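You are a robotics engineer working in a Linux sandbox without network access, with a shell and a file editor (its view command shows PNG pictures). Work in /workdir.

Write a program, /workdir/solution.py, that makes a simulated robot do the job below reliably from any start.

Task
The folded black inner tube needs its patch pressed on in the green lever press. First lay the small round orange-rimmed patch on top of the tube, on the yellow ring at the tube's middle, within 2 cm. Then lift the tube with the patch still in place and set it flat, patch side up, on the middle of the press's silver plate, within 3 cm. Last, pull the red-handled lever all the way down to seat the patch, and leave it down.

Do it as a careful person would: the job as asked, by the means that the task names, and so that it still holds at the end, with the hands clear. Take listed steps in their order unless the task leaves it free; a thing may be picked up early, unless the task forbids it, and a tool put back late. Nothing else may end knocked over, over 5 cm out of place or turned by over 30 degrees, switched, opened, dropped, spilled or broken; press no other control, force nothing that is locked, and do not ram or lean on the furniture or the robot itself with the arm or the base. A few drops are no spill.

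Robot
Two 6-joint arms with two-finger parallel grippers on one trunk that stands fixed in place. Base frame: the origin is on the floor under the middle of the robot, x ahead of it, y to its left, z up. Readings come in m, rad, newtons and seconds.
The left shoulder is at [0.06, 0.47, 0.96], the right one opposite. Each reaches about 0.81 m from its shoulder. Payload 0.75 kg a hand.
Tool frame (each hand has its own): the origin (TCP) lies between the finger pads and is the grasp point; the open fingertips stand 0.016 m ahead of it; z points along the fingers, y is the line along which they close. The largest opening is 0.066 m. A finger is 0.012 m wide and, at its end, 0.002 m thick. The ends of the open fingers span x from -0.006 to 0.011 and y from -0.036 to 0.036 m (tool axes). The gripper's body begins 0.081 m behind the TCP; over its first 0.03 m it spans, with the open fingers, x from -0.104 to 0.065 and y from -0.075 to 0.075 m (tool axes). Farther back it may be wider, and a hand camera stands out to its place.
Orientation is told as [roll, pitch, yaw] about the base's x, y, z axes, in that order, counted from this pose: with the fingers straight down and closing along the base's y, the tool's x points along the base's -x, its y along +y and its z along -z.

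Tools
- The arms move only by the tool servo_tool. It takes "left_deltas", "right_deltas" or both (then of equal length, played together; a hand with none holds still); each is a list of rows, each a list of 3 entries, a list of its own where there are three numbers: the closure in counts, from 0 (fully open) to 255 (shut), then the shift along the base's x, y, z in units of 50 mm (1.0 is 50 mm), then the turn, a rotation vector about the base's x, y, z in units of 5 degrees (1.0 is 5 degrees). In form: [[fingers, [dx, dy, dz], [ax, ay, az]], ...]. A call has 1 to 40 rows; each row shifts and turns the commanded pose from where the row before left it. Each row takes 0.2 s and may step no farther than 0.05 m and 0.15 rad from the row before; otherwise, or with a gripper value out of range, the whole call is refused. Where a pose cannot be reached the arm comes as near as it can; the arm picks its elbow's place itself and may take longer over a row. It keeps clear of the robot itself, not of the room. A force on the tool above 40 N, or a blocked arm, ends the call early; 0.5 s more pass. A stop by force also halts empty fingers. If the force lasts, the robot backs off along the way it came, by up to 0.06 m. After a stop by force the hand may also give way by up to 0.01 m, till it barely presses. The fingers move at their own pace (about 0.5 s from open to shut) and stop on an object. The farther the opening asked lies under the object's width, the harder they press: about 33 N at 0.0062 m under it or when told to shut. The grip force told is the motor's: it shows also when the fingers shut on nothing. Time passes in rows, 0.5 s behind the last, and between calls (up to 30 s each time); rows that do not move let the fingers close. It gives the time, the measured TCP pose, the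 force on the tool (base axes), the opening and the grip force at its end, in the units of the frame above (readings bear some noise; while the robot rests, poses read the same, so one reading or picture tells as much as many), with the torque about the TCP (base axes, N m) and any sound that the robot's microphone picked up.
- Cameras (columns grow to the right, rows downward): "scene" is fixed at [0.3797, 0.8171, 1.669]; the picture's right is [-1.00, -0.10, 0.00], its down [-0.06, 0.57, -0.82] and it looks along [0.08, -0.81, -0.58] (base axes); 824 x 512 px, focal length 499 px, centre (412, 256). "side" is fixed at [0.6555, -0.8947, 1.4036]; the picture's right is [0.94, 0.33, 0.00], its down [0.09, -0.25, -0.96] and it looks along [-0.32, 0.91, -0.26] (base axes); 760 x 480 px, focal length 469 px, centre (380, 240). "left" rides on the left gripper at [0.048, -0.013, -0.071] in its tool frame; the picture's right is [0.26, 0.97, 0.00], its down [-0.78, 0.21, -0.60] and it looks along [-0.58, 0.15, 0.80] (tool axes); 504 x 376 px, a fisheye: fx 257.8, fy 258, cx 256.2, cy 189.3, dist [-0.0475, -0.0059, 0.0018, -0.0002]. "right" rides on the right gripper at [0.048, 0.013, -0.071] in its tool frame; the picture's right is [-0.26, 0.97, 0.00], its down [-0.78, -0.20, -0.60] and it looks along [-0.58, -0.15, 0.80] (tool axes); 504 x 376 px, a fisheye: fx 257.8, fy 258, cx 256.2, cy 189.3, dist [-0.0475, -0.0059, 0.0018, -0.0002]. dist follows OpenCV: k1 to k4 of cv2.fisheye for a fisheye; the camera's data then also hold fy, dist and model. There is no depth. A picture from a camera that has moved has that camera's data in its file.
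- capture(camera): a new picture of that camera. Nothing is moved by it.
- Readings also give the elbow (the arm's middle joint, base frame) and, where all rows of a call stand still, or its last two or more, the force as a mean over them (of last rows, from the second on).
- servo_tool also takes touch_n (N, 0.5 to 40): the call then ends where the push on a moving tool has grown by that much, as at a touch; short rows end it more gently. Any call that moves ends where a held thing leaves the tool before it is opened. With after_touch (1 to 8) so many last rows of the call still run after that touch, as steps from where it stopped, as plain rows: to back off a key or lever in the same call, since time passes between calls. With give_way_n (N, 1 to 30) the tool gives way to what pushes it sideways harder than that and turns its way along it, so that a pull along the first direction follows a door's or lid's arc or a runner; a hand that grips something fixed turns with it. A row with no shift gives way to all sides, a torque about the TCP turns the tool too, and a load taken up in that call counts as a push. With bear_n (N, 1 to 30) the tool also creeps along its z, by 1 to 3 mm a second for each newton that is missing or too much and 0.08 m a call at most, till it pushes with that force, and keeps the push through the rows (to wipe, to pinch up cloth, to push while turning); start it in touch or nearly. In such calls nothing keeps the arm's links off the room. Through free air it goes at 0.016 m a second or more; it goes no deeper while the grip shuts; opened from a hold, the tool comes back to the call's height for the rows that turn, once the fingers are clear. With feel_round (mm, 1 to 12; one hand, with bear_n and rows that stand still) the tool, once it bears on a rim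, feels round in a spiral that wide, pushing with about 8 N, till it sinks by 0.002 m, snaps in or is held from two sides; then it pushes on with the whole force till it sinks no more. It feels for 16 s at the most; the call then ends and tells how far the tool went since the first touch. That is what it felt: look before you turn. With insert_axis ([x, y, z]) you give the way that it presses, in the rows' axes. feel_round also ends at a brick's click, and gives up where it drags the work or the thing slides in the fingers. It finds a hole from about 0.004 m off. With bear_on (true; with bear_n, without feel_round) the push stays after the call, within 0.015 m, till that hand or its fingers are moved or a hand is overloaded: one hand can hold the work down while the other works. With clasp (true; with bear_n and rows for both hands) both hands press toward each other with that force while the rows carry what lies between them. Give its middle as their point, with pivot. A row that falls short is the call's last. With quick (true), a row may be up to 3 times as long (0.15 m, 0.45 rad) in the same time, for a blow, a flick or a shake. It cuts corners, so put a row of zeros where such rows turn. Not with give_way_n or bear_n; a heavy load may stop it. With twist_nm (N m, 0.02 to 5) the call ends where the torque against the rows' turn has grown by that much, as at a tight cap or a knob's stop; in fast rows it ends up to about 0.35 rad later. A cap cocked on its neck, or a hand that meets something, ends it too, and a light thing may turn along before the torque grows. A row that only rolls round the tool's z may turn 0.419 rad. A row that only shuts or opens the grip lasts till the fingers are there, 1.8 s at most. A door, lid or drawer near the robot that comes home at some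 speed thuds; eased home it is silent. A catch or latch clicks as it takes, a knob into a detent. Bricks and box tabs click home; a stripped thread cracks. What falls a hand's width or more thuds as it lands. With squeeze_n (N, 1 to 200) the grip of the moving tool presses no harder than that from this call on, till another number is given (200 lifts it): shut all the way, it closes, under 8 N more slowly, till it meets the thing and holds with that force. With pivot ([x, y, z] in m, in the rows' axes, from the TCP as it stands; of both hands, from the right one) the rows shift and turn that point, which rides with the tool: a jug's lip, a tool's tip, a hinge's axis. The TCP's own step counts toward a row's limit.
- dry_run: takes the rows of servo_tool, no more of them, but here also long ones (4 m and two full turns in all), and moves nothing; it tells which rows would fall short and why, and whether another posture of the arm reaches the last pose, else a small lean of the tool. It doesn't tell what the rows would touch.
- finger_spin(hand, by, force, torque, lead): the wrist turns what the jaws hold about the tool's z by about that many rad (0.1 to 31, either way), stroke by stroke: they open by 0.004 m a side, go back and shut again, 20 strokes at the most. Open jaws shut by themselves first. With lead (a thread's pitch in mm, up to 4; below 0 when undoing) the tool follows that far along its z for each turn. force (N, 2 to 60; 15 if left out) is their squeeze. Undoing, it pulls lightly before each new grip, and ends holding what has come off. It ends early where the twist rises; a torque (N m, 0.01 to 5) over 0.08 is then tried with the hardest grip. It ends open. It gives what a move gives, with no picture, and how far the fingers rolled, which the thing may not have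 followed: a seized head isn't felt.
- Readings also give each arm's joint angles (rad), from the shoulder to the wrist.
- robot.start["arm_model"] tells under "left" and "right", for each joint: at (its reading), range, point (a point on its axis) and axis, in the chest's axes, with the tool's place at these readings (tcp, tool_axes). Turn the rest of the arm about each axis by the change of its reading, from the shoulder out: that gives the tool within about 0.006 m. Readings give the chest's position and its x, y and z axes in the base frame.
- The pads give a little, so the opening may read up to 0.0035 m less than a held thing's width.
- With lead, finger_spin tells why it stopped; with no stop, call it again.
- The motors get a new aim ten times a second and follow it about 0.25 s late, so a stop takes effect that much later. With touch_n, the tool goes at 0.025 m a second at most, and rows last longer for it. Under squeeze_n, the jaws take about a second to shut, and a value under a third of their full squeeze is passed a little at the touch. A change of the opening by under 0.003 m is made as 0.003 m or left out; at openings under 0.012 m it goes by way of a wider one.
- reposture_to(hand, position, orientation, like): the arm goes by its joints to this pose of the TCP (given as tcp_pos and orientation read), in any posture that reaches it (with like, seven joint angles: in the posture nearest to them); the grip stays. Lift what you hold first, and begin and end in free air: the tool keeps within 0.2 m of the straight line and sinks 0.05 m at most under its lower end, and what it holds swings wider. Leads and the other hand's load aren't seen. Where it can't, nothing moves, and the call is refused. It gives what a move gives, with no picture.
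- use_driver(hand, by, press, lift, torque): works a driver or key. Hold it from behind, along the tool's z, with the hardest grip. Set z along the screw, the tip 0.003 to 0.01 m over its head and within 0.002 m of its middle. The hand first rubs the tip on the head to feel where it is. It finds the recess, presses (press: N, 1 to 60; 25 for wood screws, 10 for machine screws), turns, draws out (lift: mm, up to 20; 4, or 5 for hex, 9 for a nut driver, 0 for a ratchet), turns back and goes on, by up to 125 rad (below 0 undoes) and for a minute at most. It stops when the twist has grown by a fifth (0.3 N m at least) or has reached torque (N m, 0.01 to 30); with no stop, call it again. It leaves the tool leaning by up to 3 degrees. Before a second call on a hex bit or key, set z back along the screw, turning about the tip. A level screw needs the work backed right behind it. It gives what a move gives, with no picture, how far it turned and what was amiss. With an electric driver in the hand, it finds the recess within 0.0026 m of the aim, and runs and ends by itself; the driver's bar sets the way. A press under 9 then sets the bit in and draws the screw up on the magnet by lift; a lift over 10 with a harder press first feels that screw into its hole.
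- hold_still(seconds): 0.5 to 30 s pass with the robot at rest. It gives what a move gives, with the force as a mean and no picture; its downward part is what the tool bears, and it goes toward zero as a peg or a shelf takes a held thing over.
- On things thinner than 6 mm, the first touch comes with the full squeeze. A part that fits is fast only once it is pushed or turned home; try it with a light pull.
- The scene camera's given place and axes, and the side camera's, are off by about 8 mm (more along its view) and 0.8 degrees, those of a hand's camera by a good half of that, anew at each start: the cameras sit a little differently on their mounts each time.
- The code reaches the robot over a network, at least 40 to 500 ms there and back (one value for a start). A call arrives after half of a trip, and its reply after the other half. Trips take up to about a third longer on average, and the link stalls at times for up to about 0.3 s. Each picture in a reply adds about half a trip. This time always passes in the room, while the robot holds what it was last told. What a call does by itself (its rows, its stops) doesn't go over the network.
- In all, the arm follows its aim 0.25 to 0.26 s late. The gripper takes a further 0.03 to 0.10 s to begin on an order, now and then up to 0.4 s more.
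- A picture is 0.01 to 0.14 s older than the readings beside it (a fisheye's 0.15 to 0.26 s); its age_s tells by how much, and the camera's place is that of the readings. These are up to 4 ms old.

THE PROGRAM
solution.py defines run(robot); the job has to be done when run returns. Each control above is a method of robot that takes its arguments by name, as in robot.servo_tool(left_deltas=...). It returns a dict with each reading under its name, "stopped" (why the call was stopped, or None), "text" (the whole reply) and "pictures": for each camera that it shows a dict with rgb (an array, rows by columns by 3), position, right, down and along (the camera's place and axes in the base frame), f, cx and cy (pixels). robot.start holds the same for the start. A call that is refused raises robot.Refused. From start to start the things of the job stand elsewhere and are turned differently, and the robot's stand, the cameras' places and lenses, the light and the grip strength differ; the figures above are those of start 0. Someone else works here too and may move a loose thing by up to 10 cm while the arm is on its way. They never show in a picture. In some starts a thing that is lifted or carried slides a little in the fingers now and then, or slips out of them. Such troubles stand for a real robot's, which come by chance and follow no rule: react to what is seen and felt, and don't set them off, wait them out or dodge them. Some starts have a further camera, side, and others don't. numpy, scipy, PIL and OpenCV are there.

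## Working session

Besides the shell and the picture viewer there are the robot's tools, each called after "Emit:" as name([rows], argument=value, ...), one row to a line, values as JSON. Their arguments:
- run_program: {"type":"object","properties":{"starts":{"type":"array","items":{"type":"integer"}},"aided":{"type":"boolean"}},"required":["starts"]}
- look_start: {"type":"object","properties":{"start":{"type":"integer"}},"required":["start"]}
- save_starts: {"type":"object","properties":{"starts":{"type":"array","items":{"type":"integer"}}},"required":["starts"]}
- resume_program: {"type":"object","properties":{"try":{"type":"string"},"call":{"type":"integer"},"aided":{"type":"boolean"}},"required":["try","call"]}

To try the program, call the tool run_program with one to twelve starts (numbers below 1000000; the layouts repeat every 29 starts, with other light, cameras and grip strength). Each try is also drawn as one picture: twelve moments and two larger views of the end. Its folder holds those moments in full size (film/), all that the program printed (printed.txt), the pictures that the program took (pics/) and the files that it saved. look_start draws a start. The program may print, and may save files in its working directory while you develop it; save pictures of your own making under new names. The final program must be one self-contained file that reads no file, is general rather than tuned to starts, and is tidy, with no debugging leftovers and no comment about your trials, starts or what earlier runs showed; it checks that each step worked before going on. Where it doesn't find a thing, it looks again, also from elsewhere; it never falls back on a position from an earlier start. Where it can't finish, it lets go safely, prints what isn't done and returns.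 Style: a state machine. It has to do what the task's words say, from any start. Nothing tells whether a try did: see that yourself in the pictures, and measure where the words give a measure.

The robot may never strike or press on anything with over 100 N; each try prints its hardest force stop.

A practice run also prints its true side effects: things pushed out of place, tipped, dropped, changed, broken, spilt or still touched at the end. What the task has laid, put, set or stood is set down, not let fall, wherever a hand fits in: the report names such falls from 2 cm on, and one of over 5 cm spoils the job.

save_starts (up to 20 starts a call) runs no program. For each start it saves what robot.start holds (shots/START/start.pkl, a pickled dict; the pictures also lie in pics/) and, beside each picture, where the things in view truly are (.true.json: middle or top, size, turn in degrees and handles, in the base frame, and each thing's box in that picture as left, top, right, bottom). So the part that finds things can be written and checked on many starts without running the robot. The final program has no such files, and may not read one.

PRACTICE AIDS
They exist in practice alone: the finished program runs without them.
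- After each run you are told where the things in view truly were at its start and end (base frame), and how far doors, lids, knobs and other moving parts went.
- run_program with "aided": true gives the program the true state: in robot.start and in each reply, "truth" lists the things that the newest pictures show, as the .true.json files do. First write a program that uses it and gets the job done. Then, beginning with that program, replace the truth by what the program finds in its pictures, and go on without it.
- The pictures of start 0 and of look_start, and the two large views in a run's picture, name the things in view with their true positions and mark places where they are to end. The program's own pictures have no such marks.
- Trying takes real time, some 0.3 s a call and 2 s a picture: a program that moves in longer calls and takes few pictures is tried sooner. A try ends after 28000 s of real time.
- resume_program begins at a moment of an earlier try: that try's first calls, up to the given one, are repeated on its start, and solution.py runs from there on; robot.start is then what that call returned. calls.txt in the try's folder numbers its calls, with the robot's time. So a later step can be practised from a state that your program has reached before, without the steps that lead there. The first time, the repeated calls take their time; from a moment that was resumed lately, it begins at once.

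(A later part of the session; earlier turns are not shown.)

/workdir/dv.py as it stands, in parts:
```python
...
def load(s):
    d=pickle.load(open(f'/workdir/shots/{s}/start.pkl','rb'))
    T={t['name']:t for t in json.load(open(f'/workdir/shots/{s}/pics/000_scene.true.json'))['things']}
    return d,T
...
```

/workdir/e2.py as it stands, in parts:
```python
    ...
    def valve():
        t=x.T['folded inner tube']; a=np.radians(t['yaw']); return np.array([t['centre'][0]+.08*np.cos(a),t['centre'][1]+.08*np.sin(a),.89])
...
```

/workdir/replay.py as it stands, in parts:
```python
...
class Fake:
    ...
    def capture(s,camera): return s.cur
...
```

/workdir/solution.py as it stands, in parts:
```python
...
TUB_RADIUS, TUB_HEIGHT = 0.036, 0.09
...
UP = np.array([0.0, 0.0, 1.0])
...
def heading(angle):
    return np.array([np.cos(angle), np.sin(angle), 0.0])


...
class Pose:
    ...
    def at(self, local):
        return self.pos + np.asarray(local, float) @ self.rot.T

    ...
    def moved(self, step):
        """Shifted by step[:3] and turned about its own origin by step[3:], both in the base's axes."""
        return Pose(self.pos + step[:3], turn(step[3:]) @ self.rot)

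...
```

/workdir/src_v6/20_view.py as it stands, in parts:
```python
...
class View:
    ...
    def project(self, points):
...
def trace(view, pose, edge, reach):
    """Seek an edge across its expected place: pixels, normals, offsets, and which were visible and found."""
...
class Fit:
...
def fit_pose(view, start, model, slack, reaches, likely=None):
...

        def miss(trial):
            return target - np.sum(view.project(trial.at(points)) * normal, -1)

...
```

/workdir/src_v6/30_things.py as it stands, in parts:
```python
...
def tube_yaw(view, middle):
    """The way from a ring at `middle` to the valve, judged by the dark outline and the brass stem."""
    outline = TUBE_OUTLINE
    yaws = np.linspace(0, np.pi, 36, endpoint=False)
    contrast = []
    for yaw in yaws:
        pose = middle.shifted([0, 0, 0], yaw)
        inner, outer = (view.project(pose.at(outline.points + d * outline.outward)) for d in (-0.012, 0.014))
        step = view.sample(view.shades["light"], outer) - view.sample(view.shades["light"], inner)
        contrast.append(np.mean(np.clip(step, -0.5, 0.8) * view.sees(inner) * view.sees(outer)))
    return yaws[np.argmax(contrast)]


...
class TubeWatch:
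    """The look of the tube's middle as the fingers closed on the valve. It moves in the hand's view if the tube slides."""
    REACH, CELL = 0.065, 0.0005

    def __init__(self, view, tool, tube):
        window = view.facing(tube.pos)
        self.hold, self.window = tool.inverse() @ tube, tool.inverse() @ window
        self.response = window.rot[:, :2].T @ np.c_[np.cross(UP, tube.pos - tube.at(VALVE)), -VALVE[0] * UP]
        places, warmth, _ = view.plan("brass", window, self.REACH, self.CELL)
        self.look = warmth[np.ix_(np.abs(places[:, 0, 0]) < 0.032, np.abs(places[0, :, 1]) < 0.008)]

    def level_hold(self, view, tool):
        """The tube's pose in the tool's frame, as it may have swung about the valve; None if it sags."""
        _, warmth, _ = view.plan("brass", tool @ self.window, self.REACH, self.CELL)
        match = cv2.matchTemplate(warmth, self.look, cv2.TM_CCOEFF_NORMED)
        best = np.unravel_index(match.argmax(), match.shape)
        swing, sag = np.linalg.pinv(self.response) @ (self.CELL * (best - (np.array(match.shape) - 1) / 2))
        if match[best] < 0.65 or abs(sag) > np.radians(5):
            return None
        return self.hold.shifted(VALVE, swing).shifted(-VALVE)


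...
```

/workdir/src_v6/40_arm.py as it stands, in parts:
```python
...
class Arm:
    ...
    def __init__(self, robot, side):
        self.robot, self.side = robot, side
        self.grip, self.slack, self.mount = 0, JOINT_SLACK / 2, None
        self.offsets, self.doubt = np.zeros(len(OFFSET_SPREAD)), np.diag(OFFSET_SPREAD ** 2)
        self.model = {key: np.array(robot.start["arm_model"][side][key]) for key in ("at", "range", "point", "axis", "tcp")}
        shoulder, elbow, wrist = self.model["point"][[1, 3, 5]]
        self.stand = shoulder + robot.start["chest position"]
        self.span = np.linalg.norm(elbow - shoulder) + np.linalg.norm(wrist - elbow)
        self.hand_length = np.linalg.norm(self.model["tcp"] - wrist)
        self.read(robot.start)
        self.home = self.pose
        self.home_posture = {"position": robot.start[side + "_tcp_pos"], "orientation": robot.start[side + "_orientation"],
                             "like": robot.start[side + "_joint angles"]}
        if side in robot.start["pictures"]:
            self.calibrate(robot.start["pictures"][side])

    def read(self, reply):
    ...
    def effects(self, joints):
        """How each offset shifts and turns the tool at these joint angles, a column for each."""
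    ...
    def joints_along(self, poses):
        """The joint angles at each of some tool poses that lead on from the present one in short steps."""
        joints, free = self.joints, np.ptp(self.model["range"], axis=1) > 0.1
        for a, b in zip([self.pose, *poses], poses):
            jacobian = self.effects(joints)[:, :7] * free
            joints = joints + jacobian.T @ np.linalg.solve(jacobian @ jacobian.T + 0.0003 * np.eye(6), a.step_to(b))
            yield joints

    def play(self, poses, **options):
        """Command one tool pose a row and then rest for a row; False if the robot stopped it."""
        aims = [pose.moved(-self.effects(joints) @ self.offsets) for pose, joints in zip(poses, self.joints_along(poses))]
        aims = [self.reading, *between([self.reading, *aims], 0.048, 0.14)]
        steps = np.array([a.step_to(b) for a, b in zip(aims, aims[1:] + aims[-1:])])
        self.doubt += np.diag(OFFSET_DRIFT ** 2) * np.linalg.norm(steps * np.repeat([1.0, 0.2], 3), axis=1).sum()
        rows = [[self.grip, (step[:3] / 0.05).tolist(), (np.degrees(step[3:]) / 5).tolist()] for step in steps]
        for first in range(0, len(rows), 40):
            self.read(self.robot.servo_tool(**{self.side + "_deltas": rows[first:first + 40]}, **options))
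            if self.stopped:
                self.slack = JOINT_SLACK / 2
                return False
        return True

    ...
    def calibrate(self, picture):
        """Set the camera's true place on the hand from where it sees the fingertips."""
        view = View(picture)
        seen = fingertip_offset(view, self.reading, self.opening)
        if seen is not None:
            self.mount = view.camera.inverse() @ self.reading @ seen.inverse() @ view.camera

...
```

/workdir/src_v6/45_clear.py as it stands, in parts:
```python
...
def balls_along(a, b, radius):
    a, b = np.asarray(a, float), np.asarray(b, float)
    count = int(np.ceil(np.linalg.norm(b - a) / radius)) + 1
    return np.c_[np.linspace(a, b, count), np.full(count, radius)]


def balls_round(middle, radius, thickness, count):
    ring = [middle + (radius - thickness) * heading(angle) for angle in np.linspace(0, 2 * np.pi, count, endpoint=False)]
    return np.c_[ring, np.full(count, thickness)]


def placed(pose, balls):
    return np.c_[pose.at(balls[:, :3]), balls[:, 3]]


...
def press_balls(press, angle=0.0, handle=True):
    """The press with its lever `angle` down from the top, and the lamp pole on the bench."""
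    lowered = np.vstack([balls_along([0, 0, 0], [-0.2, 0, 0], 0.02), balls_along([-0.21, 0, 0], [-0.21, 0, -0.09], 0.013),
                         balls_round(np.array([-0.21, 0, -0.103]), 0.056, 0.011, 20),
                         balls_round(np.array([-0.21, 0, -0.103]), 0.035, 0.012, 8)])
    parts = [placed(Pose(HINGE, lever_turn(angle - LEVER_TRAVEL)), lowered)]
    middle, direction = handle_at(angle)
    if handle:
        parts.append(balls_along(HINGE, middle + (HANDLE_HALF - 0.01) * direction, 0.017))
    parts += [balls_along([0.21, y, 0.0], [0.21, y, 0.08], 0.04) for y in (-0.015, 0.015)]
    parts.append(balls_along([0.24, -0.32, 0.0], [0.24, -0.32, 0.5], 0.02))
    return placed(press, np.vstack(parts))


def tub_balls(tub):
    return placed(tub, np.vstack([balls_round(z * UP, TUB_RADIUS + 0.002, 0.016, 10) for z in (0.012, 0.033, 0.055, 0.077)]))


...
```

```bash
cd /workdir && python3 - <<'E'
def sub(p,*pairs):
    s=open(p).read()
    for a,b in pairs:
        assert s.count(a)>=1,(p,a,s.count(a))
        s=s.replace(a,b)
    open(p,'w').write(s)
sub('src/20_view.py',("def miss(trial):","def miss(candidate):"),("view.project(trial.at(points))","view.project(candidate.at(points))"))
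sub('src/30_things.py',
('"""The look of the tube\'s middle as the fingers closed on the valve. It moves in the hand\'s view if the tube slides."""',
 '"""How the tube\'s middle looked as the fingers closed on the valve. It moves in view if the tube slides."""'),
('"""The way from a ring at `middle` to the valve, judged by the dark outline and the brass stem."""',
 '"""The way the tube\'s length runs through a ring at `middle`, judged by its dark outline."""'))
sub('src/40_arm.py',
('''        self.model = {key: np.array(robot.start["arm_model"][side][key]) for key in ("at", "range", "point", "axis", "tcp")}
''','''        start = robot.start
        self.model = {key: np.array(start["arm_model"][side][key]) for key in ("at", "range", "point", "axis", "tcp")}
'''),
('shoulder + robot.start["chest position"]','shoulder + start["chest position"]'),
('''        self.read(robot.start)
        self.home = self.pose
        self.home_posture = {"position": robot.start[side + "_tcp_pos"], "orientation": robot.start[side + "_orientation"],
                             "like": robot.start[side + "_joint angles"]}
        if side in robot.start["pictures"]:
            self.calibrate(robot.start["pictures"][side])
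''','''        self.read(start)
        self.home = self.pose
        self.home_posture = {"position": start[side + "_tcp_pos"], "orientation": start[side + "_orientation"],
                             "like": start[side + "_joint angles"]}
        if side in start["pictures"]:
            self.calibrate(start["pictures"][side])
'''),
('''        aims = [pose.moved(-self.effects(joints) @ self.offsets) for pose, joints in zip(poses, self.joints_along(poses))]
''','''        aims = [pose.moved(-self.effects(joints) @ self.offsets)
                for pose, joints in zip(poses, self.joints_along(poses))]
'''))
sub('src/45_clear.py',
('''    ring = [middle + (radius - thickness) * heading(angle) for angle in np.linspace(0, 2 * np.pi, count, endpoint=False)]
''','''    ring = [middle + (radius - thickness) * heading(2 * np.pi * i / count) for i in range(count)]
'''),
('''    lowered = np.vstack([balls_along([0, 0, 0], [-0.2, 0, 0], 0.02), balls_along([-0.21, 0, 0], [-0.21, 0, -0.09], 0.013),
''','''    lowered = np.vstack([balls_along([0, 0, 0], [-0.2, 0, 0], 0.02),
                         balls_along([-0.21, 0, 0], [-0.21, 0, -0.09], 0.013),
'''),
('''    return placed(tub, np.vstack([balls_round(z * UP, TUB_RADIUS + 0.002, 0.016, 10) for z in (0.012, 0.033, 0.055, 0.077)]))
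''','''    rings = [balls_round(z * UP, TUB_RADIUS + 0.002, 0.016, 10) for z in (0.012, 0.033, 0.055, 0.077)]
    return placed(tub, np.vstack(rings))
'''))
E
cat src/*.py > solution.py; awk 'length>120' solution.py; python3 -c "import solution; print(solution.run)"; python3 t_plan.py 0 2 18 | cut -c1-150; wc -l solution.py; md5sum solution.py
```

```text
<function run at 0x7fa4a5b709a0>
0 1.1s tub [ 0.16 -0.33] r  c0.08 tilt 44 az 28>44 st 0.87>0.90 gap 88>130 | l  c0.48 tilt 50 az -23>37 st 0.78>0.73 gap 76>20 OFF 66 n3 gap 12
2 2.8s tub [ 0.11 -0.33] r* c0.69 tilt 30 az 37>40 st 0.88>0.90 gap 137>141 | l  c0.33 tilt 50 az -47>-6 st 0.93>0.84 gap 136>140 | l  c0.56 tilt 50 a
18 1.9s tub [ 0.11 -0.37] r* c0.54 tilt 38 az 33>42 st 0.91>0.89 gap 79>127 | l  c0.15 tilt 44 az -30>-48 st 0.93>0.86 gap 157>47 | l  c1.21 tilt 50 a
1644 solution.py
4d30d7ee86b056ca512e804dc0ef3ed0  solution.py
```

Emit:
run_program(starts=[1000,1001,1002,1003,1004,1005,1006,1007,1008,1009,1010,1011])

```text
start 1000: the program ran to its end; ended at 159 s after 96 calls; force stops 1, the hardest at 40 N; side effects: none; picture: runs/024_start1000/film.png
truly, at the start (base frame, m): tube patch middle [0.391, -0.154, 0.881], turned 139.0 degrees; folded inner tube middle [0.354, -0.01, 0.897], turned 90.0 degrees; vulcaniser plate top [0.44, 0.2, 0.9], turned -90.0 degrees; tube vulcaniser clamp lever middle [0.509, 0.2, 1.116], turned to 0.0 degrees (shut 0.0, open 40.0); tube vulcaniser switch middle [0.286, 0.32, 0.83], turned to 0.0 degrees (shut 0.0, open 90.0)
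truly, at the end (base frame, m): tube patch middle [0.432, 0.203, 0.909], turned -129.0 degrees; folded inner tube middle [0.437, 0.203, 0.917], turned 156.0 degrees; vulcaniser plate top [0.44, 0.2, 0.9], turned -90.0 degrees; tube vulcaniser clamp lever middle [0.48, 0.2, 1.009], turned to 38.1 degrees (shut 0.0, open 40.0); tube vulcaniser switch middle [0.286, 0.32, 0.83], turned to 0.0 degrees (shut 0.0, open 90.0)
truly, parts that move: tube vulcaniser clamp lever turns from 0 (shut) to 40 (open) degrees: 0 at the start, 0 to 38.2 on the way, 38.1 at the end; tube vulcaniser switch turns from 0 (shut) to 90 (open) degrees: 0 at the start, 0 to 0 on the way, 0 at the end
Done: the patch is on the tube, the tube is on the plate and the lever is down.

start 1001: the program ran to its end; ended at 179 s after 111 calls; force stops 1, the hardest at 40 N; side effects: none; picture: runs/024_start1001/film.png
truly, at the start (base frame, m): tube patch middle [0.628, -0.148, 0.881], turned -90.0 degrees; folded inner tube middle [0.492, -0.029, 0.897], turned 90.0 degrees; vulcaniser plate top [0.54, 0.2, 0.9], turned -90.0 degrees; tube vulcaniser clamp lever middle [0.609, 0.2, 1.116], turned to 0.0 degrees (shut 0.0, open 40.0); tube vulcaniser switch middle [0.386, 0.32, 0.83], turned to 0.0 degrees (shut 0.0, open 90.0)
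truly, at the end (base frame, m): tube patch middle [0.537, 0.203, 0.909], turned 4.0 degrees; folded inner tube middle [0.54, 0.2, 0.917], turned 151.0 degrees; vulcaniser plate top [0.54, 0.2, 0.9], turned -90.0 degrees; tube vulcaniser clamp lever middle [0.58, 0.2, 1.009], turned to 38.1 degrees (shut 0.0, open 40.0); tube vulcaniser switch middle [0.386, 0.32, 0.83], turned to 0.0 degrees (shut 0.0, open 90.0)
truly, parts that move: tube vulcaniser clamp lever turns from 0 (shut) to 40 (open) degrees: 0 at the start, 0 to 38.1 on the way, 38.1 at the end; tube vulcaniser switch turns from 0 (shut) to 90 (open) degrees: 0 at the start, 0 to 0 on the way, 0 at the end
Done: the patch is on the tube, the tube is on the plate and the lever is down.

start 1002: the program ran to its end; ended at 158 s after 85 calls; force stops 1, the hardest at 40 N; side effects: none; picture: runs/024_start1002/film.png
truly, at the start (base frame, m): tube patch middle [0.456, -0.157, 0.881], turned -146.0 degrees; folded inner tube middle [0.335, -0.08, 0.897], turned 90.0 degrees; vulcaniser plate top [0.44, 0.2, 0.9], turned -90.0 degrees; tube vulcaniser clamp lever middle [0.509, 0.2, 1.116], turned to 0.0 degrees (shut 0.0, open 40.0); tube vulcaniser switch middle [0.286, 0.32, 0.83], turned to 0.0 degrees (shut 0.0, open 90.0)
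truly, at the end (base frame, m): tube patch middle [0.426, 0.202, 0.909], turned -82.0 degrees; folded inner tube middle [0.434, 0.198, 0.917], turned 144.0 degrees; vulcaniser plate top [0.44, 0.2, 0.9], turned -90.0 degrees; tube vulcaniser clamp lever middle [0.48, 0.2, 1.009], turned to 38.2 degrees (shut 0.0, open 40.0); tube vulcaniser switch middle [0.286, 0.32, 0.83], turned to 0.0 degrees (shut 0.0, open 90.0)
truly, parts that move: tube vulcaniser clamp lever turns from 0 (shut) to 40 (open) degrees: 0 at the start, 0 to 38.2 on the way, 38.2 at the end; tube vulcaniser switch turns from 0 (shut) to 90 (open) degrees: 0 at the start, 0 to 0 on the way, 0 at the end
Done: the patch is on the tube, the tube is on the plate and the lever is down.

start 1003: the program ran to its end; ended at 254 s after 146 calls; force stops 1, the hardest at 40 N; side effects: none; picture: runs/024_start1003/film.png
truly, at the start (base frame, m): tube patch middle [0.611, -0.113, 0.881], turned -23.0 degrees; folded inner tube middle [0.491, -0.007, 0.897], turned 90.0 degrees; vulcaniser plate top [0.54, 0.2, 0.9], turned -90.0 degrees; tube vulcaniser clamp lever middle [0.609, 0.2, 1.116], turned to 0.0 degrees (shut 0.0, open 40.0); tube vulcaniser switch middle [0.386, 0.32, 0.83], turned to 0.0 degrees (shut 0.0, open 90.0)
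truly, at the end (base frame, m): tube patch middle [0.527, 0.2, 0.909], turned 55.0 degrees; folded inner tube middle [0.537, 0.202, 0.917], turned 148.0 degrees; vulcaniser plate top [0.54, 0.2, 0.9], turned -90.0 degrees; tube vulcaniser clamp lever middle [0.58, 0.2, 1.009], turned to 38.1 degrees (shut 0.0, open 40.0); tube vulcaniser switch middle [0.386, 0.32, 0.83], turned to 0.0 degrees (shut 0.0, open 90.0)
truly, parts that move: tube vulcaniser clamp lever turns from 0 (shut) to 40 (open) degrees: 0 at the start, 0 to 38.2 on the way, 38.1 at the end; tube vulcaniser switch turns from 0 (shut) to 90 (open) degrees: 0 at the start, 0 to 0 on the way, 0 at the end
Done: the patch is on the tube, the tube is on the plate and the lever is down.

start 1004: the program ran to its end; ended at 191 s after 110 calls; force stops 1, the hardest at 40 N; side effects: none; picture: runs/024_start1004/film.png
truly, at the start (base frame, m): tube patch middle [0.617, -0.097, 0.881], turned -171.0 degrees; folded inner tube middle [0.599, 0.109, 0.897], turned 90.0 degrees; vulcaniser plate top [0.64, 0.3, 0.9], turned -90.0 degrees; tube vulcaniser clamp lever middle [0.709, 0.3, 1.116], turned to 0.0 degrees (shut 0.0, open 40.0); tube vulcaniser switch middle [0.486, 0.42, 0.83], turned to 0.0 degrees (shut 0.0, open 90.0)
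truly, at the end (base frame, m): tube patch middle [0.635, 0.307, 0.909], turned -101.0 degrees; folded inner tube middle [0.639, 0.301, 0.917], turned 147.0 degrees; vulcaniser plate top [0.64, 0.3, 0.9], turned -90.0 degrees; tube vulcaniser clamp lever middle [0.68, 0.3, 1.009], turned to 38.1 degrees (shut 0.0, open 40.0); tube vulcaniser switch middle [0.486, 0.42, 0.83], turned to 0.0 degrees (shut 0.0, open 90.0)
truly, parts that move: tube vulcaniser clamp lever turns from 0 (shut) to 40 (open) degrees: 0 at the start, 0 to 38.1 on the way, 38.1 at the end; tube vulcaniser switch turns from 0 (shut) to 90 (open) degrees: 0 at the start, 0 to 0 on the way, 0 at the end
Done: the patch is on the tube, the tube is on the plate and the lever is down.

start 1005: the program ran to its end; ended at 131 s after 82 calls; force stops 1, the hardest at 40 N; side effects: none; picture: runs/024_start1005/film.png
truly, at the start (base frame, m): tube patch middle [0.573, -0.054, 0.881], turned 57.0 degrees; folded inner tube middle [0.586, 0.105, 0.897], turned 90.0 degrees; vulcaniser plate top [0.64, 0.3, 0.9], turned -90.0 degrees; tube vulcaniser clamp lever middle [0.709, 0.3, 1.116], turned to 0.0 degrees (shut 0.0, open 40.0); tube vulcaniser switch middle [0.486, 0.42, 0.83], turned to 0.0 degrees (shut 0.0, open 90.0)
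truly, at the end (base frame, m): tube patch middle [0.629, 0.305, 0.909], turned 173.0 degrees; folded inner tube middle [0.635, 0.302, 0.917], turned 163.0 degrees; vulcaniser plate top [0.64, 0.3, 0.9], turned -90.0 degrees; tube vulcaniser clamp lever middle [0.68, 0.3, 1.009], turned to 38.1 degrees (shut 0.0, open 40.0); tube vulcaniser switch middle [0.486, 0.42, 0.83], turned to 0.0 degrees (shut 0.0, open 90.0)
truly, parts that move: tube vulcaniser clamp lever turns from 0 (shut) to 40 (open) degrees: 0 at the start, 0 to 38.1 on the way, 38.1 at the end; tube vulcaniser switch turns from 0 (shut) to 90 (open) degrees: 0 at the start, 0 to 0 on the way, 0 at the end
Done: the patch is on the tube, the tube is on the plate and the lever is down.

start 1006: the program ran to its end; ended at 136 s after 93 calls; force stops 1, the hardest at 40 N; side effects: none; picture: runs/024_start1006/film.png
truly, at the start (base frame, m): tube patch middle [0.452, -0.17, 0.881], turned -2.0 degrees; folded inner tube middle [0.561, -0.091, 0.897], turned 90.0 degrees; vulcaniser plate top [0.54, 0.2, 0.9], turned -90.0 degrees; tube vulcaniser clamp lever middle [0.609, 0.2, 1.116], turned to 0.0 degrees (shut 0.0, open 40.0); tube vulcaniser switch middle [0.386, 0.32, 0.83], turned to 0.0 degrees (shut 0.0, open 90.0)
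truly, at the end (base frame, m): tube patch middle [0.545, 0.211, 0.909], turned 20.0 degrees; folded inner tube middle [0.542, 0.202, 0.917], turned 151.0 degrees; vulcaniser plate top [0.54, 0.2, 0.9], turned -90.0 degrees; tube vulcaniser clamp lever middle [0.58, 0.2, 1.009], turned to 37.9 degrees (shut 0.0, open 40.0); tube vulcaniser switch middle [0.386, 0.32, 0.83], turned to 0.0 degrees (shut 0.0, open 90.0)
truly, parts that move: tube vulcaniser clamp lever turns from 0 (shut) to 40 (open) degrees: 0 at the start, 0 to 38.1 on the way, 37.9 at the end; tube vulcaniser switch turns from 0 (shut) to 90 (open) degrees: 0 at the start, 0 to 0 on the way, 0 at the end
Done: the patch is on the tube, the tube is on the plate and the lever is down.

start 1007: the program ran to its end; ended at 215 s after 118 calls; force stops 1, the hardest at 40 N; side effects: tube patch does not stay where it was left; picture: runs/024_start1007/film.png
truly, at the start (base frame, m): tube patch middle [0.628, -0.097, 0.881], turned -82.0 degrees; folded inner tube middle [0.64, 0.098, 0.897], turned 90.0 degrees; vulcaniser plate top [0.64, 0.3, 0.9], turned -90.0 degrees; tube vulcaniser clamp lever middle [0.709, 0.3, 1.116], turned to 0.0 degrees (shut 0.0, open 40.0); tube vulcaniser switch middle [0.486, 0.42, 0.83], turned to 0.0 degrees (shut 0.0, open 90.0)
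truly, at the end (base frame, m): tube patch middle [0.631, 0.309, 0.909], turned 42.0 degrees; folded inner tube middle [0.64, 0.305, 0.917], turned 161.0 degrees; vulcaniser plate top [0.64, 0.3, 0.9], turned -90.0 degrees; tube vulcaniser clamp lever middle [0.68, 0.3, 1.009], turned to 38.1 degrees (shut 0.0, open 40.0); tube vulcaniser switch middle [0.486, 0.42, 0.83], turned to 0.0 degrees (shut 0.0, open 90.0)
truly, parts that move: tube vulcaniser clamp lever turns from 0 (shut) to 40 (open) degrees: 0 at the start, 0 to 38.1 on the way, 38.1 at the end; tube vulcaniser switch turns from 0 (shut) to 90 (open) degrees: 0 at the start, 0 to 0 on the way, 0 at the end
Done: the patch is on the tube, the tube is on the plate and the lever is down.

start 1008: the program ran to its end; ended at 149 s after 106 calls; force stops 1, the hardest at 40 N; side effects: none; picture: runs/024_start1008/film.png
truly, at the start (base frame, m): tube patch middle [0.481, -0.1, 0.881], turned 170.0 degrees; folded inner tube middle [0.533, 0.09, 0.897], turned 90.0 degrees; vulcaniser plate top [0.59, 0.3, 0.9], turned -90.0 degrees; tube vulcaniser clamp lever middle [0.659, 0.3, 1.116], turned to 0.0 degrees (shut 0.0, open 40.0); tube vulcaniser switch middle [0.436, 0.42, 0.83], turned to 0.0 degrees (shut 0.0, open 90.0)
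truly, at the end (base frame, m): tube patch middle [0.59, 0.306, 0.909], turned -121.0 degrees; folded inner tube middle [0.591, 0.31, 0.917], turned 159.0 degrees; vulcaniser plate top [0.59, 0.3, 0.9], turned -90.0 degrees; tube vulcaniser clamp lever middle [0.63, 0.3, 1.009], turned to 38.0 degrees (shut 0.0, open 40.0)
truly, parts that move: tube vulcaniser clamp lever turns from 0 (shut) to 40 (open) degrees: 0 at the start, 0 to 38.1 on the way, 38 at the end; tube vulcaniser switch turns from 0 (shut) to 90 (open) degrees: 0 at the start, 0 to 0 on the way, 0 at the end
Done: the patch is on the tube, the tube is on the plate and the lever is down.

start 1009: the program ran to its end; ended at 137 s after 93 calls; force stops 1, the hardest at 40 N; side effects: none; picture: runs/024_start1009/film.png
truly, at the start (base frame, m): tube patch middle [0.358, -0.155, 0.881], turned 80.0 degrees; folded inner tube middle [0.549, -0.029, 0.897], turned 90.0 degrees; vulcaniser plate top [0.44, 0.2, 0.9], turned -90.0 degrees; tube vulcaniser clamp lever middle [0.509, 0.2, 1.116], turned to 0.0 degrees (shut 0.0, open 40.0); tube vulcaniser switch middle [0.286, 0.32, 0.83], turned to 0.0 degrees (shut 0.0, open 90.0)
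truly, at the end (base frame, m): tube patch middle [0.441, 0.203, 0.909], turned 156.0 degrees; folded inner tube middle [0.443, 0.203, 0.917], turned 141.0 degrees; vulcaniser plate top [0.44, 0.2, 0.9], turned -90.0 degrees; tube vulcaniser clamp lever middle [0.48, 0.2, 1.009], turned to 38.0 degrees (shut 0.0, open 40.0); tube vulcaniser switch middle [0.286, 0.32, 0.83], turned to 0.0 degrees (shut 0.0, open 90.0)
truly, parts that move: tube vulcaniser clamp lever turns from 0 (shut) to 40 (open) degrees: 0 at the start, 0 to 38.1 on the way, 38 at the end; tube vulcaniser switch turns from 0 (shut) to 90 (open) degrees: 0 at the start, 0 to 0 on the way, 0 at the end
Done: the patch is on the tube, the tube is on the plate and the lever is down.

start 1010: the program ran to its end; ended at 109 s after 81 calls; force stops 1, the hardest at 40 N; side effects: none; picture: runs/024_start1010/film.png
truly, at the start (base frame, m): tube patch middle [0.48, -0.046, 0.881], turned 90.0 degrees; folded inner tube middle [0.551, 0.082, 0.897], turned 90.0 degrees; vulcaniser plate top [0.59, 0.35, 0.9], turned -90.0 degrees; tube vulcaniser clamp lever middle [0.659, 0.35, 1.116], turned to 0.0 degrees (shut 0.0, open 40.0); tube vulcaniser switch middle [0.436, 0.47, 0.83], turned to 0.0 degrees (shut 0.0, open 90.0)
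truly, at the end (base frame, m): tube patch middle [0.587, 0.357, 0.909], turned 162.0 degrees; folded inner tube middle [0.589, 0.353, 0.917], turned 156.0 degrees; vulcaniser plate top [0.59, 0.35, 0.9], turned -90.0 degrees; tube vulcaniser clamp lever middle [0.63, 0.35, 1.009], turned to 38.0 degrees (shut 0.0, open 40.0); tube vulcaniser switch middle [0.436, 0.47, 0.83], turned to 0.0 degrees (shut 0.0, open 90.0)
truly, parts that move: tube vulcaniser clamp lever turns from 0 (shut) to 40 (open) degrees: 0 at the start, 0 to 38.1 on the way, 38 at the end; tube vulcaniser switch turns from 0 (shut) to 90 (open) degrees: 0 at the start, 0 to 0 on the way, 0 at the end
Done: the patch is on the tube, the tube is on the plate and the lever is down.

start 1011: the program ran to its end; ended at 150 s after 85 calls; force stops 1, the hardest at 40 N; side effects: none; picture: runs/024_start1011/film.png
truly, at the start (base frame, m): tube patch middle [0.519, -0.124, 0.881], turned 133.0 degrees; folded inner tube middle [0.605, -0.022, 0.897], turned 90.0 degrees; vulcaniser plate top [0.59, 0.25, 0.9], turned -90.0 degrees; tube vulcaniser clamp lever middle [0.659, 0.25, 1.116], turned to 0.0 degrees (shut 0.0, open 40.0); tube vulcaniser switch middle [0.436, 0.37, 0.83], turned to 0.0 degrees (shut 0.0, open 90.0)
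truly, at the end (base frame, m): tube patch middle [0.58, 0.253, 0.909], turned 172.0 degrees; folded inner tube middle [0.583, 0.248, 0.917], turned 150.0 degrees; vulcaniser plate top [0.59, 0.25, 0.9], turned -90.0 degrees; tube vulcaniser clamp lever middle [0.63, 0.25, 1.009], turned to 38.1 degrees (shut 0.0, open 40.0); tube vulcaniser switch middle [0.436, 0.37, 0.83], turned to 0.0 degrees (shut 0.0, open 90.0)
truly, parts that move: tube vulcaniser clamp lever turns from 0 (shut) to 40 (open) degrees: 0 at the start, 0 to 38.2 on the way, 38.1 at the end; tube vulcaniser switch turns from 0 (shut) to 90 (open) degrees: 0 at the start, 0 to 0 on the way, 0 at the end
Done: the patch is on the tube, the tube is on the plate and the lever is down.
```

View /workdir/runs/024_start1007/film.png

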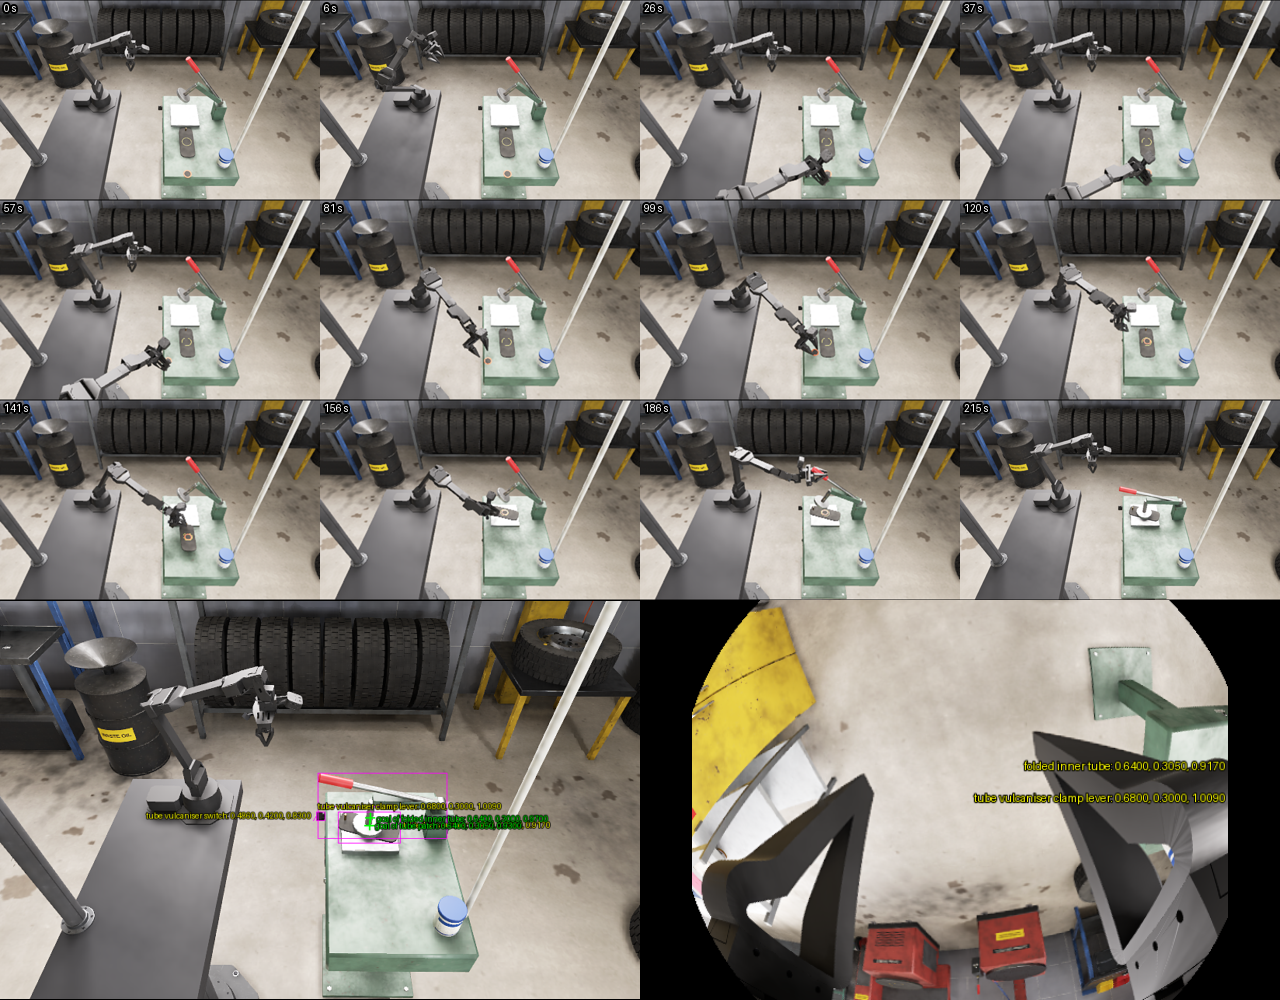

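```bash
cd /workdir && ls runs/024_start1007 runs/024_start1007/film; ls runs/024_start1007/pics | tail -24 | tr '\n' ' '; tail -42 runs/024_start1007/calls.txt | tr '\n' ';'; cat t_po.py
```

```text
runs/024_start1007:
calls.txt
film
film.png
pics
printed.txt
solution.py

runs/024_start1007/film:
00_0s.png
01_6s.png
02_26s.png
03_37s.png
04_57s.png
05_81s.png
06_99s.png
07_120s.png
08_141s.png
09_156s.png
10_186s.png
11_215s.png
096_left.json 096_left.png 098_left.json 098_left.png 101_left.json 101_left.png 104_left.json 104_left.png 106_left.json 106_left.png 109_left.json 109_left.png 111_left.json 111_left.png 114_left.json 114_left.png 120_left.json 120_left.png 122_left.json 122_left.png 124_left.json 124_left.png 145_left.json 145_left.png 77 135.9 s servo_tool;78 136.4 s capture;79 138.8 s servo_tool;80 140.3 s servo_tool;81 140.8 s capture;82 144.5 s servo_tool;83 144.9 s capture;84 147.9 s servo_tool;85 148.3 s capture;86 150.9 s servo_tool;87 151.3 s capture;88 153.7 s servo_tool;89 154.2 s capture;90 156.5 s servo_tool;91 156.9 s capture;92 158.5 s servo_tool;93 160.9 s servo_tool;94 162.2 s servo_tool;95 166.7 s servo_tool;96 167.2 s capture;97 172.0 s servo_tool;98 172.4 s capture;99 175.3 s servo_tool;100 175.7 s capture;101 178.3 s servo_tool;102 179.9 s servo_tool;103 182.1 s servo_tool;104 184.2 s servo_tool;105 186.4 s servo_tool;106 188.6 s servo_tool;107 190.7 s servo_tool;108 192.9 s servo_tool;109 195.0 s servo_tool;110 196.9 s servo_tool;111 198.6 s servo_tool;112 200.4 s servo_tool;113 202.3 s servo_tool;114 204.1 s servo_tool;115 205.4 s servo_tool;116 208.6 s servo_tool;117 209.0 s capture;118 214.3 s servo_tool;import glob,pickle,numpy as np,sys
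for d in sorted(glob.glob('runs/%s_start*'%sys.argv[1])):
    L=pickle.load(open(d+'/log.pkl','rb')); tr=open(d+'/trace.txt').read().split('\n')
    picks=[int(l.split()[0]) for l in tr if 'PICK tube' in l]; lev=[int(l.split()[0]) for l in tr if 'GRIP_LEVER' in l]
    T={}; out=[]
    for i,(n,k,r) in enumerate(L):
        for t in r.get('truth') or []: T[t['name']]=t
        if i in picks[:1]+lev[:1]:
            a,b,c=(np.array(x[:2]) for x in (T['tube patch']['centre'],T['folded inner tube']['centre'],T['vulcaniser plate']['top']))
            out.append('%.0f'%(np.linalg.norm(a-b)*1e3))
    print(d[5:],out,open(d+'/printed.txt').read().split('believed misses')[-1].split()[:2],end=' | ')
```

```bash
cd /workdir && cp solution.py final_v1.py && cat > solution.py <<'E'
def run(robot):
    def show(r):
        for t in r.get('truth') or []:
            if t['name'] in ('tube patch','folded inner tube') or 'lever' in t['name']:
                print(' ',t['name'][:11],{k:v for k,v in t.items() if k not in ('name','box','boxes','size','handles')} if 'patch' in t['name'] else t.get('centre'),end=';')
        print()
    for s in [0,1,1,1,2,2,3,5,5,10,30]:
        if s: r=robot.hold_still(seconds=s); print(r['t'],end=' ')
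        show(robot.capture(camera='scene'))
E
```

```text
(no output)
```

Emit:
resume_program(try="024_start1007", call=115, aided=true)

```text
start 1007: the program ran to its end; ended at 282 s after 21 calls; force stops 1, the hardest at 40 N; side effects: none; picture: runs/025_start1007/film.png
truly, at the start (base frame, m): tube patch middle [0.628, -0.097, 0.881], turned -82.0 degrees; folded inner tube middle [0.64, 0.098, 0.897], turned 90.0 degrees; vulcaniser plate top [0.64, 0.3, 0.9], turned -90.0 degrees; tube vulcaniser clamp lever middle [0.709, 0.3, 1.116], turned to 0.0 degrees (shut 0.0, open 40.0); tube vulcaniser switch middle [0.486, 0.42, 0.83], turned to 0.0 degrees (shut 0.0, open 90.0)
truly, at the end (base frame, m): tube patch middle [0.61, 0.308, 0.909], turned 41.0 degrees; folded inner tube middle [0.635, 0.305, 0.917], turned 161.0 degrees; vulcaniser plate top [0.64, 0.3, 0.9], turned -90.0 degrees; tube vulcaniser clamp lever middle [0.68, 0.3, 1.008], turned to 38.3 degrees (shut 0.0, open 40.0); tube vulcaniser switch middle [0.486, 0.42, 0.83], turned to 0.0 degrees (shut 0.0, open 90.0)
truly, parts that move: tube vulcaniser clamp lever turns from 0 (shut) to 40 (open) degrees: 0 at the start, 0 to 38.3 on the way, 38.3 at the end; tube vulcaniser switch turns from 0 (shut) to 90 (open) degrees: 0 at the start, 0 to 0 on the way, 0 at the end
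  tube patch {'centre': [0.641, 0.309, 0.909], 'yaw': 41.0, 'tilt': 1, 'foot_top_z': [0.908, 0.91]};  folded inne [0.643, 0.306, 0.917];  tube vulcan [0.68, 0.3, 1.009];
208.0   tube patch {'centre': [0.638, 0.309, 0.909], 'yaw': 42.0, 'tilt': 1, 'foot_top_z': [0.908, 0.91]};  folded inne [0.643, 0.306, 0.917];  tube vulcan [0.68, 0.3, 1.009];
210.6   tube patch {'centre': [0.635, 0.309, 0.909], 'yaw': 42.0, 'tilt': 1, 'foot_top_z': [0.908, 0.91]};  folded inne [0.642, 0.306, 0.917];  tube vulcan [0.68, 0.3, 1.009];
213.2   tube patch {'centre': [0.632, 0.309, 0.909], 'yaw': 42.0, 'tilt': 0, 'foot_top_z': [0.908, 0.91]};  folded inne [0.641, 0.305, 0.917];  tube vulcan [0.68, 0.3, 1.009];
216.8   tube patch {'centre': [0.628, 0.309, 0.909], 'yaw': 42.0, 'tilt': 1, 'foot_top_z': [0.908, 0.91]};  folded inne [0.639, 0.305, 0.917];  tube vulcan [0.68, 0.3, 1.009];
220.4   tube patch {'centre': [0.624, 0.308, 0.909], 'yaw': 41.0, 'tilt': 1, 'foot_top_z': [0.908, 0.91]};  folded inne [0.638, 0.305, 0.917];  tube vulcan [0.68, 0.3, 1.009];
225.1   tube patch {'centre': [0.619, 0.308, 0.909], 'yaw': 41.0, 'tilt': 1, 'foot_top_z': [0.908, 0.91]};  folded inne [0.637, 0.305, 0.917];  tube vulcan [0.68, 0.3, 1.008];
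231.7   tube patch {'centre': [0.613, 0.308, 0.909], 'yaw': 41.0, 'tilt': 1, 'foot_top_z': [0.908, 0.91]};  folded inne [0.635, 0.305, 0.917];  tube vulcan [0.68, 0.3, 1.008];
238.3   tube patch {'centre': [0.61, 0.308, 0.909], 'yaw': 41.0, 'tilt': 1, 'foot_top_z': [0.908, 0.911]};  folded inne [0.635, 0.305, 0.917];  tube vulcan [0.68, 0.3, 1.008];
250.0   tube patch {'centre': [0.61, 0.308, 0.909], 'yaw': 41.0, 'tilt': 1, 'foot_top_z': [0.908, 0.911]};  folded inne [0.635, 0.305, 0.917];  tube vulcan [0.68, 0.3, 1.008];
281.6   tube patch {'centre': [0.61, 0.308, 0.909], 'yaw': 41.0, 'tilt': 1, 'foot_top_z': [0.908, 0.911]};  folded inne [0.635, 0.305, 0.917];  tube vulcan [0.68, 0.3, 1.008];
```

```bash
cd /workdir && cat > t_creep.py <<'E'
import glob,pickle,numpy as np,sys,gc
for d in sorted(sum((glob.glob('runs/%s_start*'%p) for p in sys.argv[1:]),[])):
    try: L=pickle.load(open(d+'/log.pkl','rb')); tr=open(d+'/trace.txt').read().split('\n')
    except Exception: continue
    lev=[int(l.split()[0]) for l in tr if 'PULL_LEVER' in l]
    if not lev: continue
    T={}; S=[]; t=0
    for i,(n,k,r) in enumerate(L):
        t=r.get('t',t); new={x['name']:x for x in r.get('truth') or []}; T.update(new)
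        if i==lev[0] or (i>lev[-1] and 'tube patch' in new and n=='capture'):
            c=np.array(T['vulcaniser plate']['top'][:2]); S.append((t,(T['tube patch']['centre'][:2]-c)*1e3,(T['folded inner tube']['centre'][:2]-c)*1e3))
    if len(S)>1: print(d[5:],'p0',S[0][1].round(),'t0',S[0][2].round(),'dp',(S[-1][1]-S[0][1]).round(),'dt',(S[-1][2]-S[0][2]).round(),'yaw',T['folded inner tube']['yaw'])
E
python3 t_creep.py 013 014 015 023
```

```text
013_start1 p0 [-10.   6.] t0 [-5. -3.] dp [0. 0.] dt [1. 0.] yaw 148.0
013_start2 p0 [5. 5.] t0 [ 3. -1.] dp [0. 3.] dt [0. 1.] yaw 151.0
013_start3 p0 [-1.  4.] t0 [-4. -2.] dp [0. 0.] dt [-1.  0.] yaw 147.0
013_start4 p0 [-4. -3.] t0 [3. 1.] dp [0. 0.] dt [0. 0.] yaw 150.0
013_start5 p0 [0. 9.] t0 [0. 3.] dp [-2.  0.] dt [1. 0.] yaw 151.0
013_start6 p0 [-3. -1.] t0 [ 0. -1.] dp [0. 0.] dt [0. 0.] yaw 152.0
013_start7 p0 [-3.  0.] t0 [-3. -4.] dp [1. 0.] dt [0. 0.] yaw 151.0
013_start8 p0 [-8.  2.] t0 [-2. -1.] dp [-1.  0.] dt [0. 0.] yaw 151.0
014_start10 p0 [0. 5.] t0 [-2.  4.] dp [1. 1.] dt [1. 1.] yaw 138.0
014_start11 p0 [-1.  7.] t0 [0. 4.] dp [0. 1.] dt [0. 1.] yaw 151.0
014_start12 p0 [ 1. 12.] t0 [1. 9.] dp [0. 0.] dt [0. 0.] yaw 158.0
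014_start13 p0 [-4. 11.] t0 [-3.  8.] dp [0. 0.] dt [0. 0.] yaw 159.0
014_start14 p0 [-1. 12.] t0 [1. 6.] dp [0. 1.] dt [0. 1.] yaw 157.0
014_start15 p0 [-4.  5.] t0 [-2.  0.] dp [-1.  0.] dt [0. 0.] yaw 150.0
014_start16 p0 [-11.   1.] t0 [-6. -7.] dp [0. 0.] dt [0. 0.] yaw 144.0
014_start17 p0 [-11.  -3.] t0 [-3.  0.] dp [0. 0.] dt [0. 0.] yaw 150.0
014_start18 p0 [-10.  -6.] t0 [-7. -9.] dp [-3.  0.] dt [-1.  0.] yaw 153.0
014_start9 p0 [-7. 10.] t0 [1. 7.] dp [0. 0.] dt [0. 0.] yaw 149.0
015_start19 p0 [-6. -2.] t0 [-5. -1.] dp [0. 0.] dt [0. 0.] yaw 158.0
015_start20 p0 [7. 2.] t0 [ 2. -1.] dp [-2.  2.] dt [-1.  1.] yaw 154.0
015_start21 p0 [1. 2.] t0 [1. 1.] dp [0. 0.] dt [0. 0.] yaw 161.0
015_start22 p0 [3. 4.] t0 [-1.  9.] dp [-1. -1.] dt [-1.  0.] yaw 151.0
015_start23 p0 [-4. -2.] t0 [-7. -4.] dp [-1.  0.] dt [0. 0.] yaw 135.0
015_start24 p0 [-6.  3.] t0 [-3.  3.] dp [1. 0.] dt [0. 0.] yaw 157.0
015_start25 p0 [-5.  4.] t0 [-4. -1.] dp [1. 4.] dt [0. 1.] yaw 150.0
015_start26 p0 [-10.   2.] t0 [-5.  3.] dp [0. 0.] dt [0. 0.] yaw 150.0
015_start27 p0 [-3.  2.] t0 [-6. -3.] dp [-1.  0.] dt [0. 0.] yaw 144.0
015_start28 p0 [-1.  7.] t0 [0. 4.] dp [-1.  0.] dt [0. 0.] yaw 162.0
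023_start50 p0 [1. 5.] t0 [3. 3.] dp [0. 0.] dt [0. 0.] yaw 149.0
023_start52 p0 [0. 2.] t0 [0. 5.] dp [0. 0.] dt [0. 0.] yaw 141.0
023_start55 p0 [6. 4.] t0 [2. 2.] dp [0. 1.] dt [0. 1.] yaw 151.0
023_start56 p0 [-1.  2.] t0 [-3.  1.] dp [0. 0.] dt [0. 0.] yaw 150.0
023_start57 p0 [ 0. 12.] t0 [0. 7.] dp [0. 0.] dt [0. 0.] yaw 150.0
023_start58 p0 [-6.  1.] t0 [-3.  0.] dp [0. 0.] dt [0. 0.] yaw 156.0
023_start59 p0 [ 0. -1.] t0 [-4.  6.] dp [-9.  0.] dt [-5.  0.] yaw 156.0
023_start60 p0 [-5.  2.] t0 [-5.  0.] dp [0. 0.] dt [0. 0.] yaw 150.0
023_start61 p0 [ 1. -2.] t0 [-2.  0.] dp [0. 2.] dt [0. 1.] yaw 147.0
023_start62 p0 [-1. -1.] t0 [0. 3.] dp [0. 0.] dt [0. 0.] yaw 150.0
023_start63 p0 [-1.  5.] t0 [0. 4.] dp [0. 0.] dt [0. 0.] yaw 154.0
023_start64 p0 [ 1. -1.] t0 [ 0. -2.] dp [0. 0.] dt [0. 0.] yaw 153.0
```

```bash
cd /workdir && cat > solution.py <<'E'
def run(robot):
    T={}
    for s in [0,3,5,10,20,30]:
        if s: r=robot.hold_still(seconds=s); print('t',r['t'],end=' ')
        for t in robot.capture(camera='scene').get('truth') or []: T[t['name']]=t
        c=T['vulcaniser plate']['top']
        print(*([round((T[n]['centre'][i]-c[i])*1e3) for i in (0,1)] for n in ('tube patch','folded inner tube') if n in T),end=' | ')
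E
for d in 024_start1003 024_start1002 024_start1005 024_start1006 023_start59 015_start25 014_start18; do echo $d $(tail -1 runs/$d/calls.txt); done
```

```text
024_start1003 146 253.9 s servo_tool
024_start1002 85 157.8 s servo_tool
024_start1005 82 130.4 s servo_tool
024_start1006 93 136.1 s servo_tool
023_start59 104 167.3 s servo_tool
015_start25 100 165.5 s capture
014_start18 152 252.6 s capture
```

Emit:
resume_program(try="024_start1003", call=146, aided=true)

```text
start 1003: the program ran to its end; ended at 331 s after 11 calls; force stops 1, the hardest at 40 N; side effects: none; picture: runs/026_start1003/film.png
truly, at the start (base frame, m): tube patch middle [0.611, -0.113, 0.881], turned -23.0 degrees; folded inner tube middle [0.491, -0.007, 0.897], turned 90.0 degrees; vulcaniser plate top [0.54, 0.2, 0.9], turned -90.0 degrees; tube vulcaniser clamp lever middle [0.609, 0.2, 1.116], turned to 0.0 degrees (shut 0.0, open 40.0); tube vulcaniser switch middle [0.386, 0.32, 0.83], turned to 0.0 degrees (shut 0.0, open 90.0)
truly, at the end (base frame, m): tube patch middle [0.524, 0.201, 0.909], turned 53.0 degrees; folded inner tube middle [0.537, 0.202, 0.917], turned 148.0 degrees; vulcaniser plate top [0.54, 0.2, 0.9], turned -90.0 degrees; tube vulcaniser clamp lever middle [0.58, 0.2, 1.009], turned to 38.2 degrees (shut 0.0, open 40.0); tube vulcaniser switch middle [0.386, 0.32, 0.83], turned to 0.0 degrees (shut 0.0, open 90.0)
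truly, parts that move: tube vulcaniser clamp lever turns from 0 (shut) to 40 (open) degrees: 0 at the start, 0 to 38.2 on the way, 38.2 at the end; tube vulcaniser switch turns from 0 (shut) to 90 (open) degrees: 0 at the start, 0 to 0 on the way, 0 at the end
[-13, 0] [-3, 2] | t 258.5 [-13, 0] [-3, 2] | t 265.1 [-14, 0] [-3, 2] | t 276.6 [-14, 0] [-3, 2] | t 298.2 [-15, 0] [-3, 2] | t 329.8 [-16, 1] [-3, 2] |
```

Emit:
resume_program(try="024_start1002", call=85, aided=true)

```text
start 1002: the program ran to its end; ended at 234 s after 11 calls; force stops 1, the hardest at 40 N; side effects: none; picture: runs/027_start1002/film.png
truly, at the start (base frame, m): tube patch middle [0.456, -0.157, 0.881], turned -146.0 degrees; folded inner tube middle [0.335, -0.08, 0.897], turned 90.0 degrees; vulcaniser plate top [0.44, 0.2, 0.9], turned -90.0 degrees; tube vulcaniser clamp lever middle [0.509, 0.2, 1.116], turned to 0.0 degrees (shut 0.0, open 40.0); tube vulcaniser switch middle [0.286, 0.32, 0.83], turned to 0.0 degrees (shut 0.0, open 90.0)
truly, at the end (base frame, m): tube patch middle [0.425, 0.201, 0.909], turned -80.0 degrees; folded inner tube middle [0.434, 0.198, 0.917], turned 144.0 degrees; vulcaniser plate top [0.44, 0.2, 0.9], turned -90.0 degrees; tube vulcaniser clamp lever middle [0.48, 0.2, 1.009], turned to 38.2 degrees (shut 0.0, open 40.0); tube vulcaniser switch middle [0.286, 0.32, 0.83], turned to 0.0 degrees (shut 0.0, open 90.0)
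truly, parts that move: tube vulcaniser clamp lever turns from 0 (shut) to 40 (open) degrees: 0 at the start, 0 to 38.2 on the way, 38.2 at the end; tube vulcaniser switch turns from 0 (shut) to 90 (open) degrees: 0 at the start, 0 to 0 on the way, 0 at the end
[-14, 2] [-6, -2] | t 162.3 [-15, 1] [-6, -2] | t 168.9 [-15, 1] [-6, -2] | t 180.4 [-15, 1] [-6, -2] | t 202.0 [-15, 1] [-6, -2] | t 233.5 [-15, 1] [-6, -2] |
```

Emit:
resume_program(try="024_start1005", call=82, aided=true)

```text
start 1005: the program ran to its end; ended at 205 s after 11 calls; force stops 1, the hardest at 40 N; side effects: none; picture: runs/028_start1005/film.png
truly, at the start (base frame, m): tube patch middle [0.573, -0.054, 0.881], turned 57.0 degrees; folded inner tube middle [0.586, 0.105, 0.897], turned 90.0 degrees; vulcaniser plate top [0.64, 0.3, 0.9], turned -90.0 degrees; tube vulcaniser clamp lever middle [0.709, 0.3, 1.116], turned to 0.0 degrees (shut 0.0, open 40.0); tube vulcaniser switch middle [0.486, 0.42, 0.83], turned to 0.0 degrees (shut 0.0, open 90.0)
truly, at the end (base frame, m): tube patch middle [0.626, 0.305, 0.909], turned 173.0 degrees; folded inner tube middle [0.635, 0.302, 0.917], turned 163.0 degrees; vulcaniser plate top [0.64, 0.3, 0.9], turned -90.0 degrees; tube vulcaniser clamp lever middle [0.68, 0.3, 1.009], turned to 38.1 degrees (shut 0.0, open 40.0); tube vulcaniser switch middle [0.486, 0.42, 0.83], turned to 0.0 degrees (shut 0.0, open 90.0)
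truly, parts that move: tube vulcaniser clamp lever turns from 0 (shut) to 40 (open) degrees: 0 at the start, 0 to 38.1 on the way, 38.1 at the end; tube vulcaniser switch turns from 0 (shut) to 90 (open) degrees: 0 at the start, 0 to 0 on the way, 0 at the end
[-11, 5] [-5, 2] | t 134.6 [-11, 5] [-5, 2] | t 140.8 [-11, 5] [-5, 2] | t 152.1 [-12, 5] [-5, 2] | t 173.3 [-13, 5] [-5, 2] | t 204.6 [-14, 5] [-5, 2] |
```

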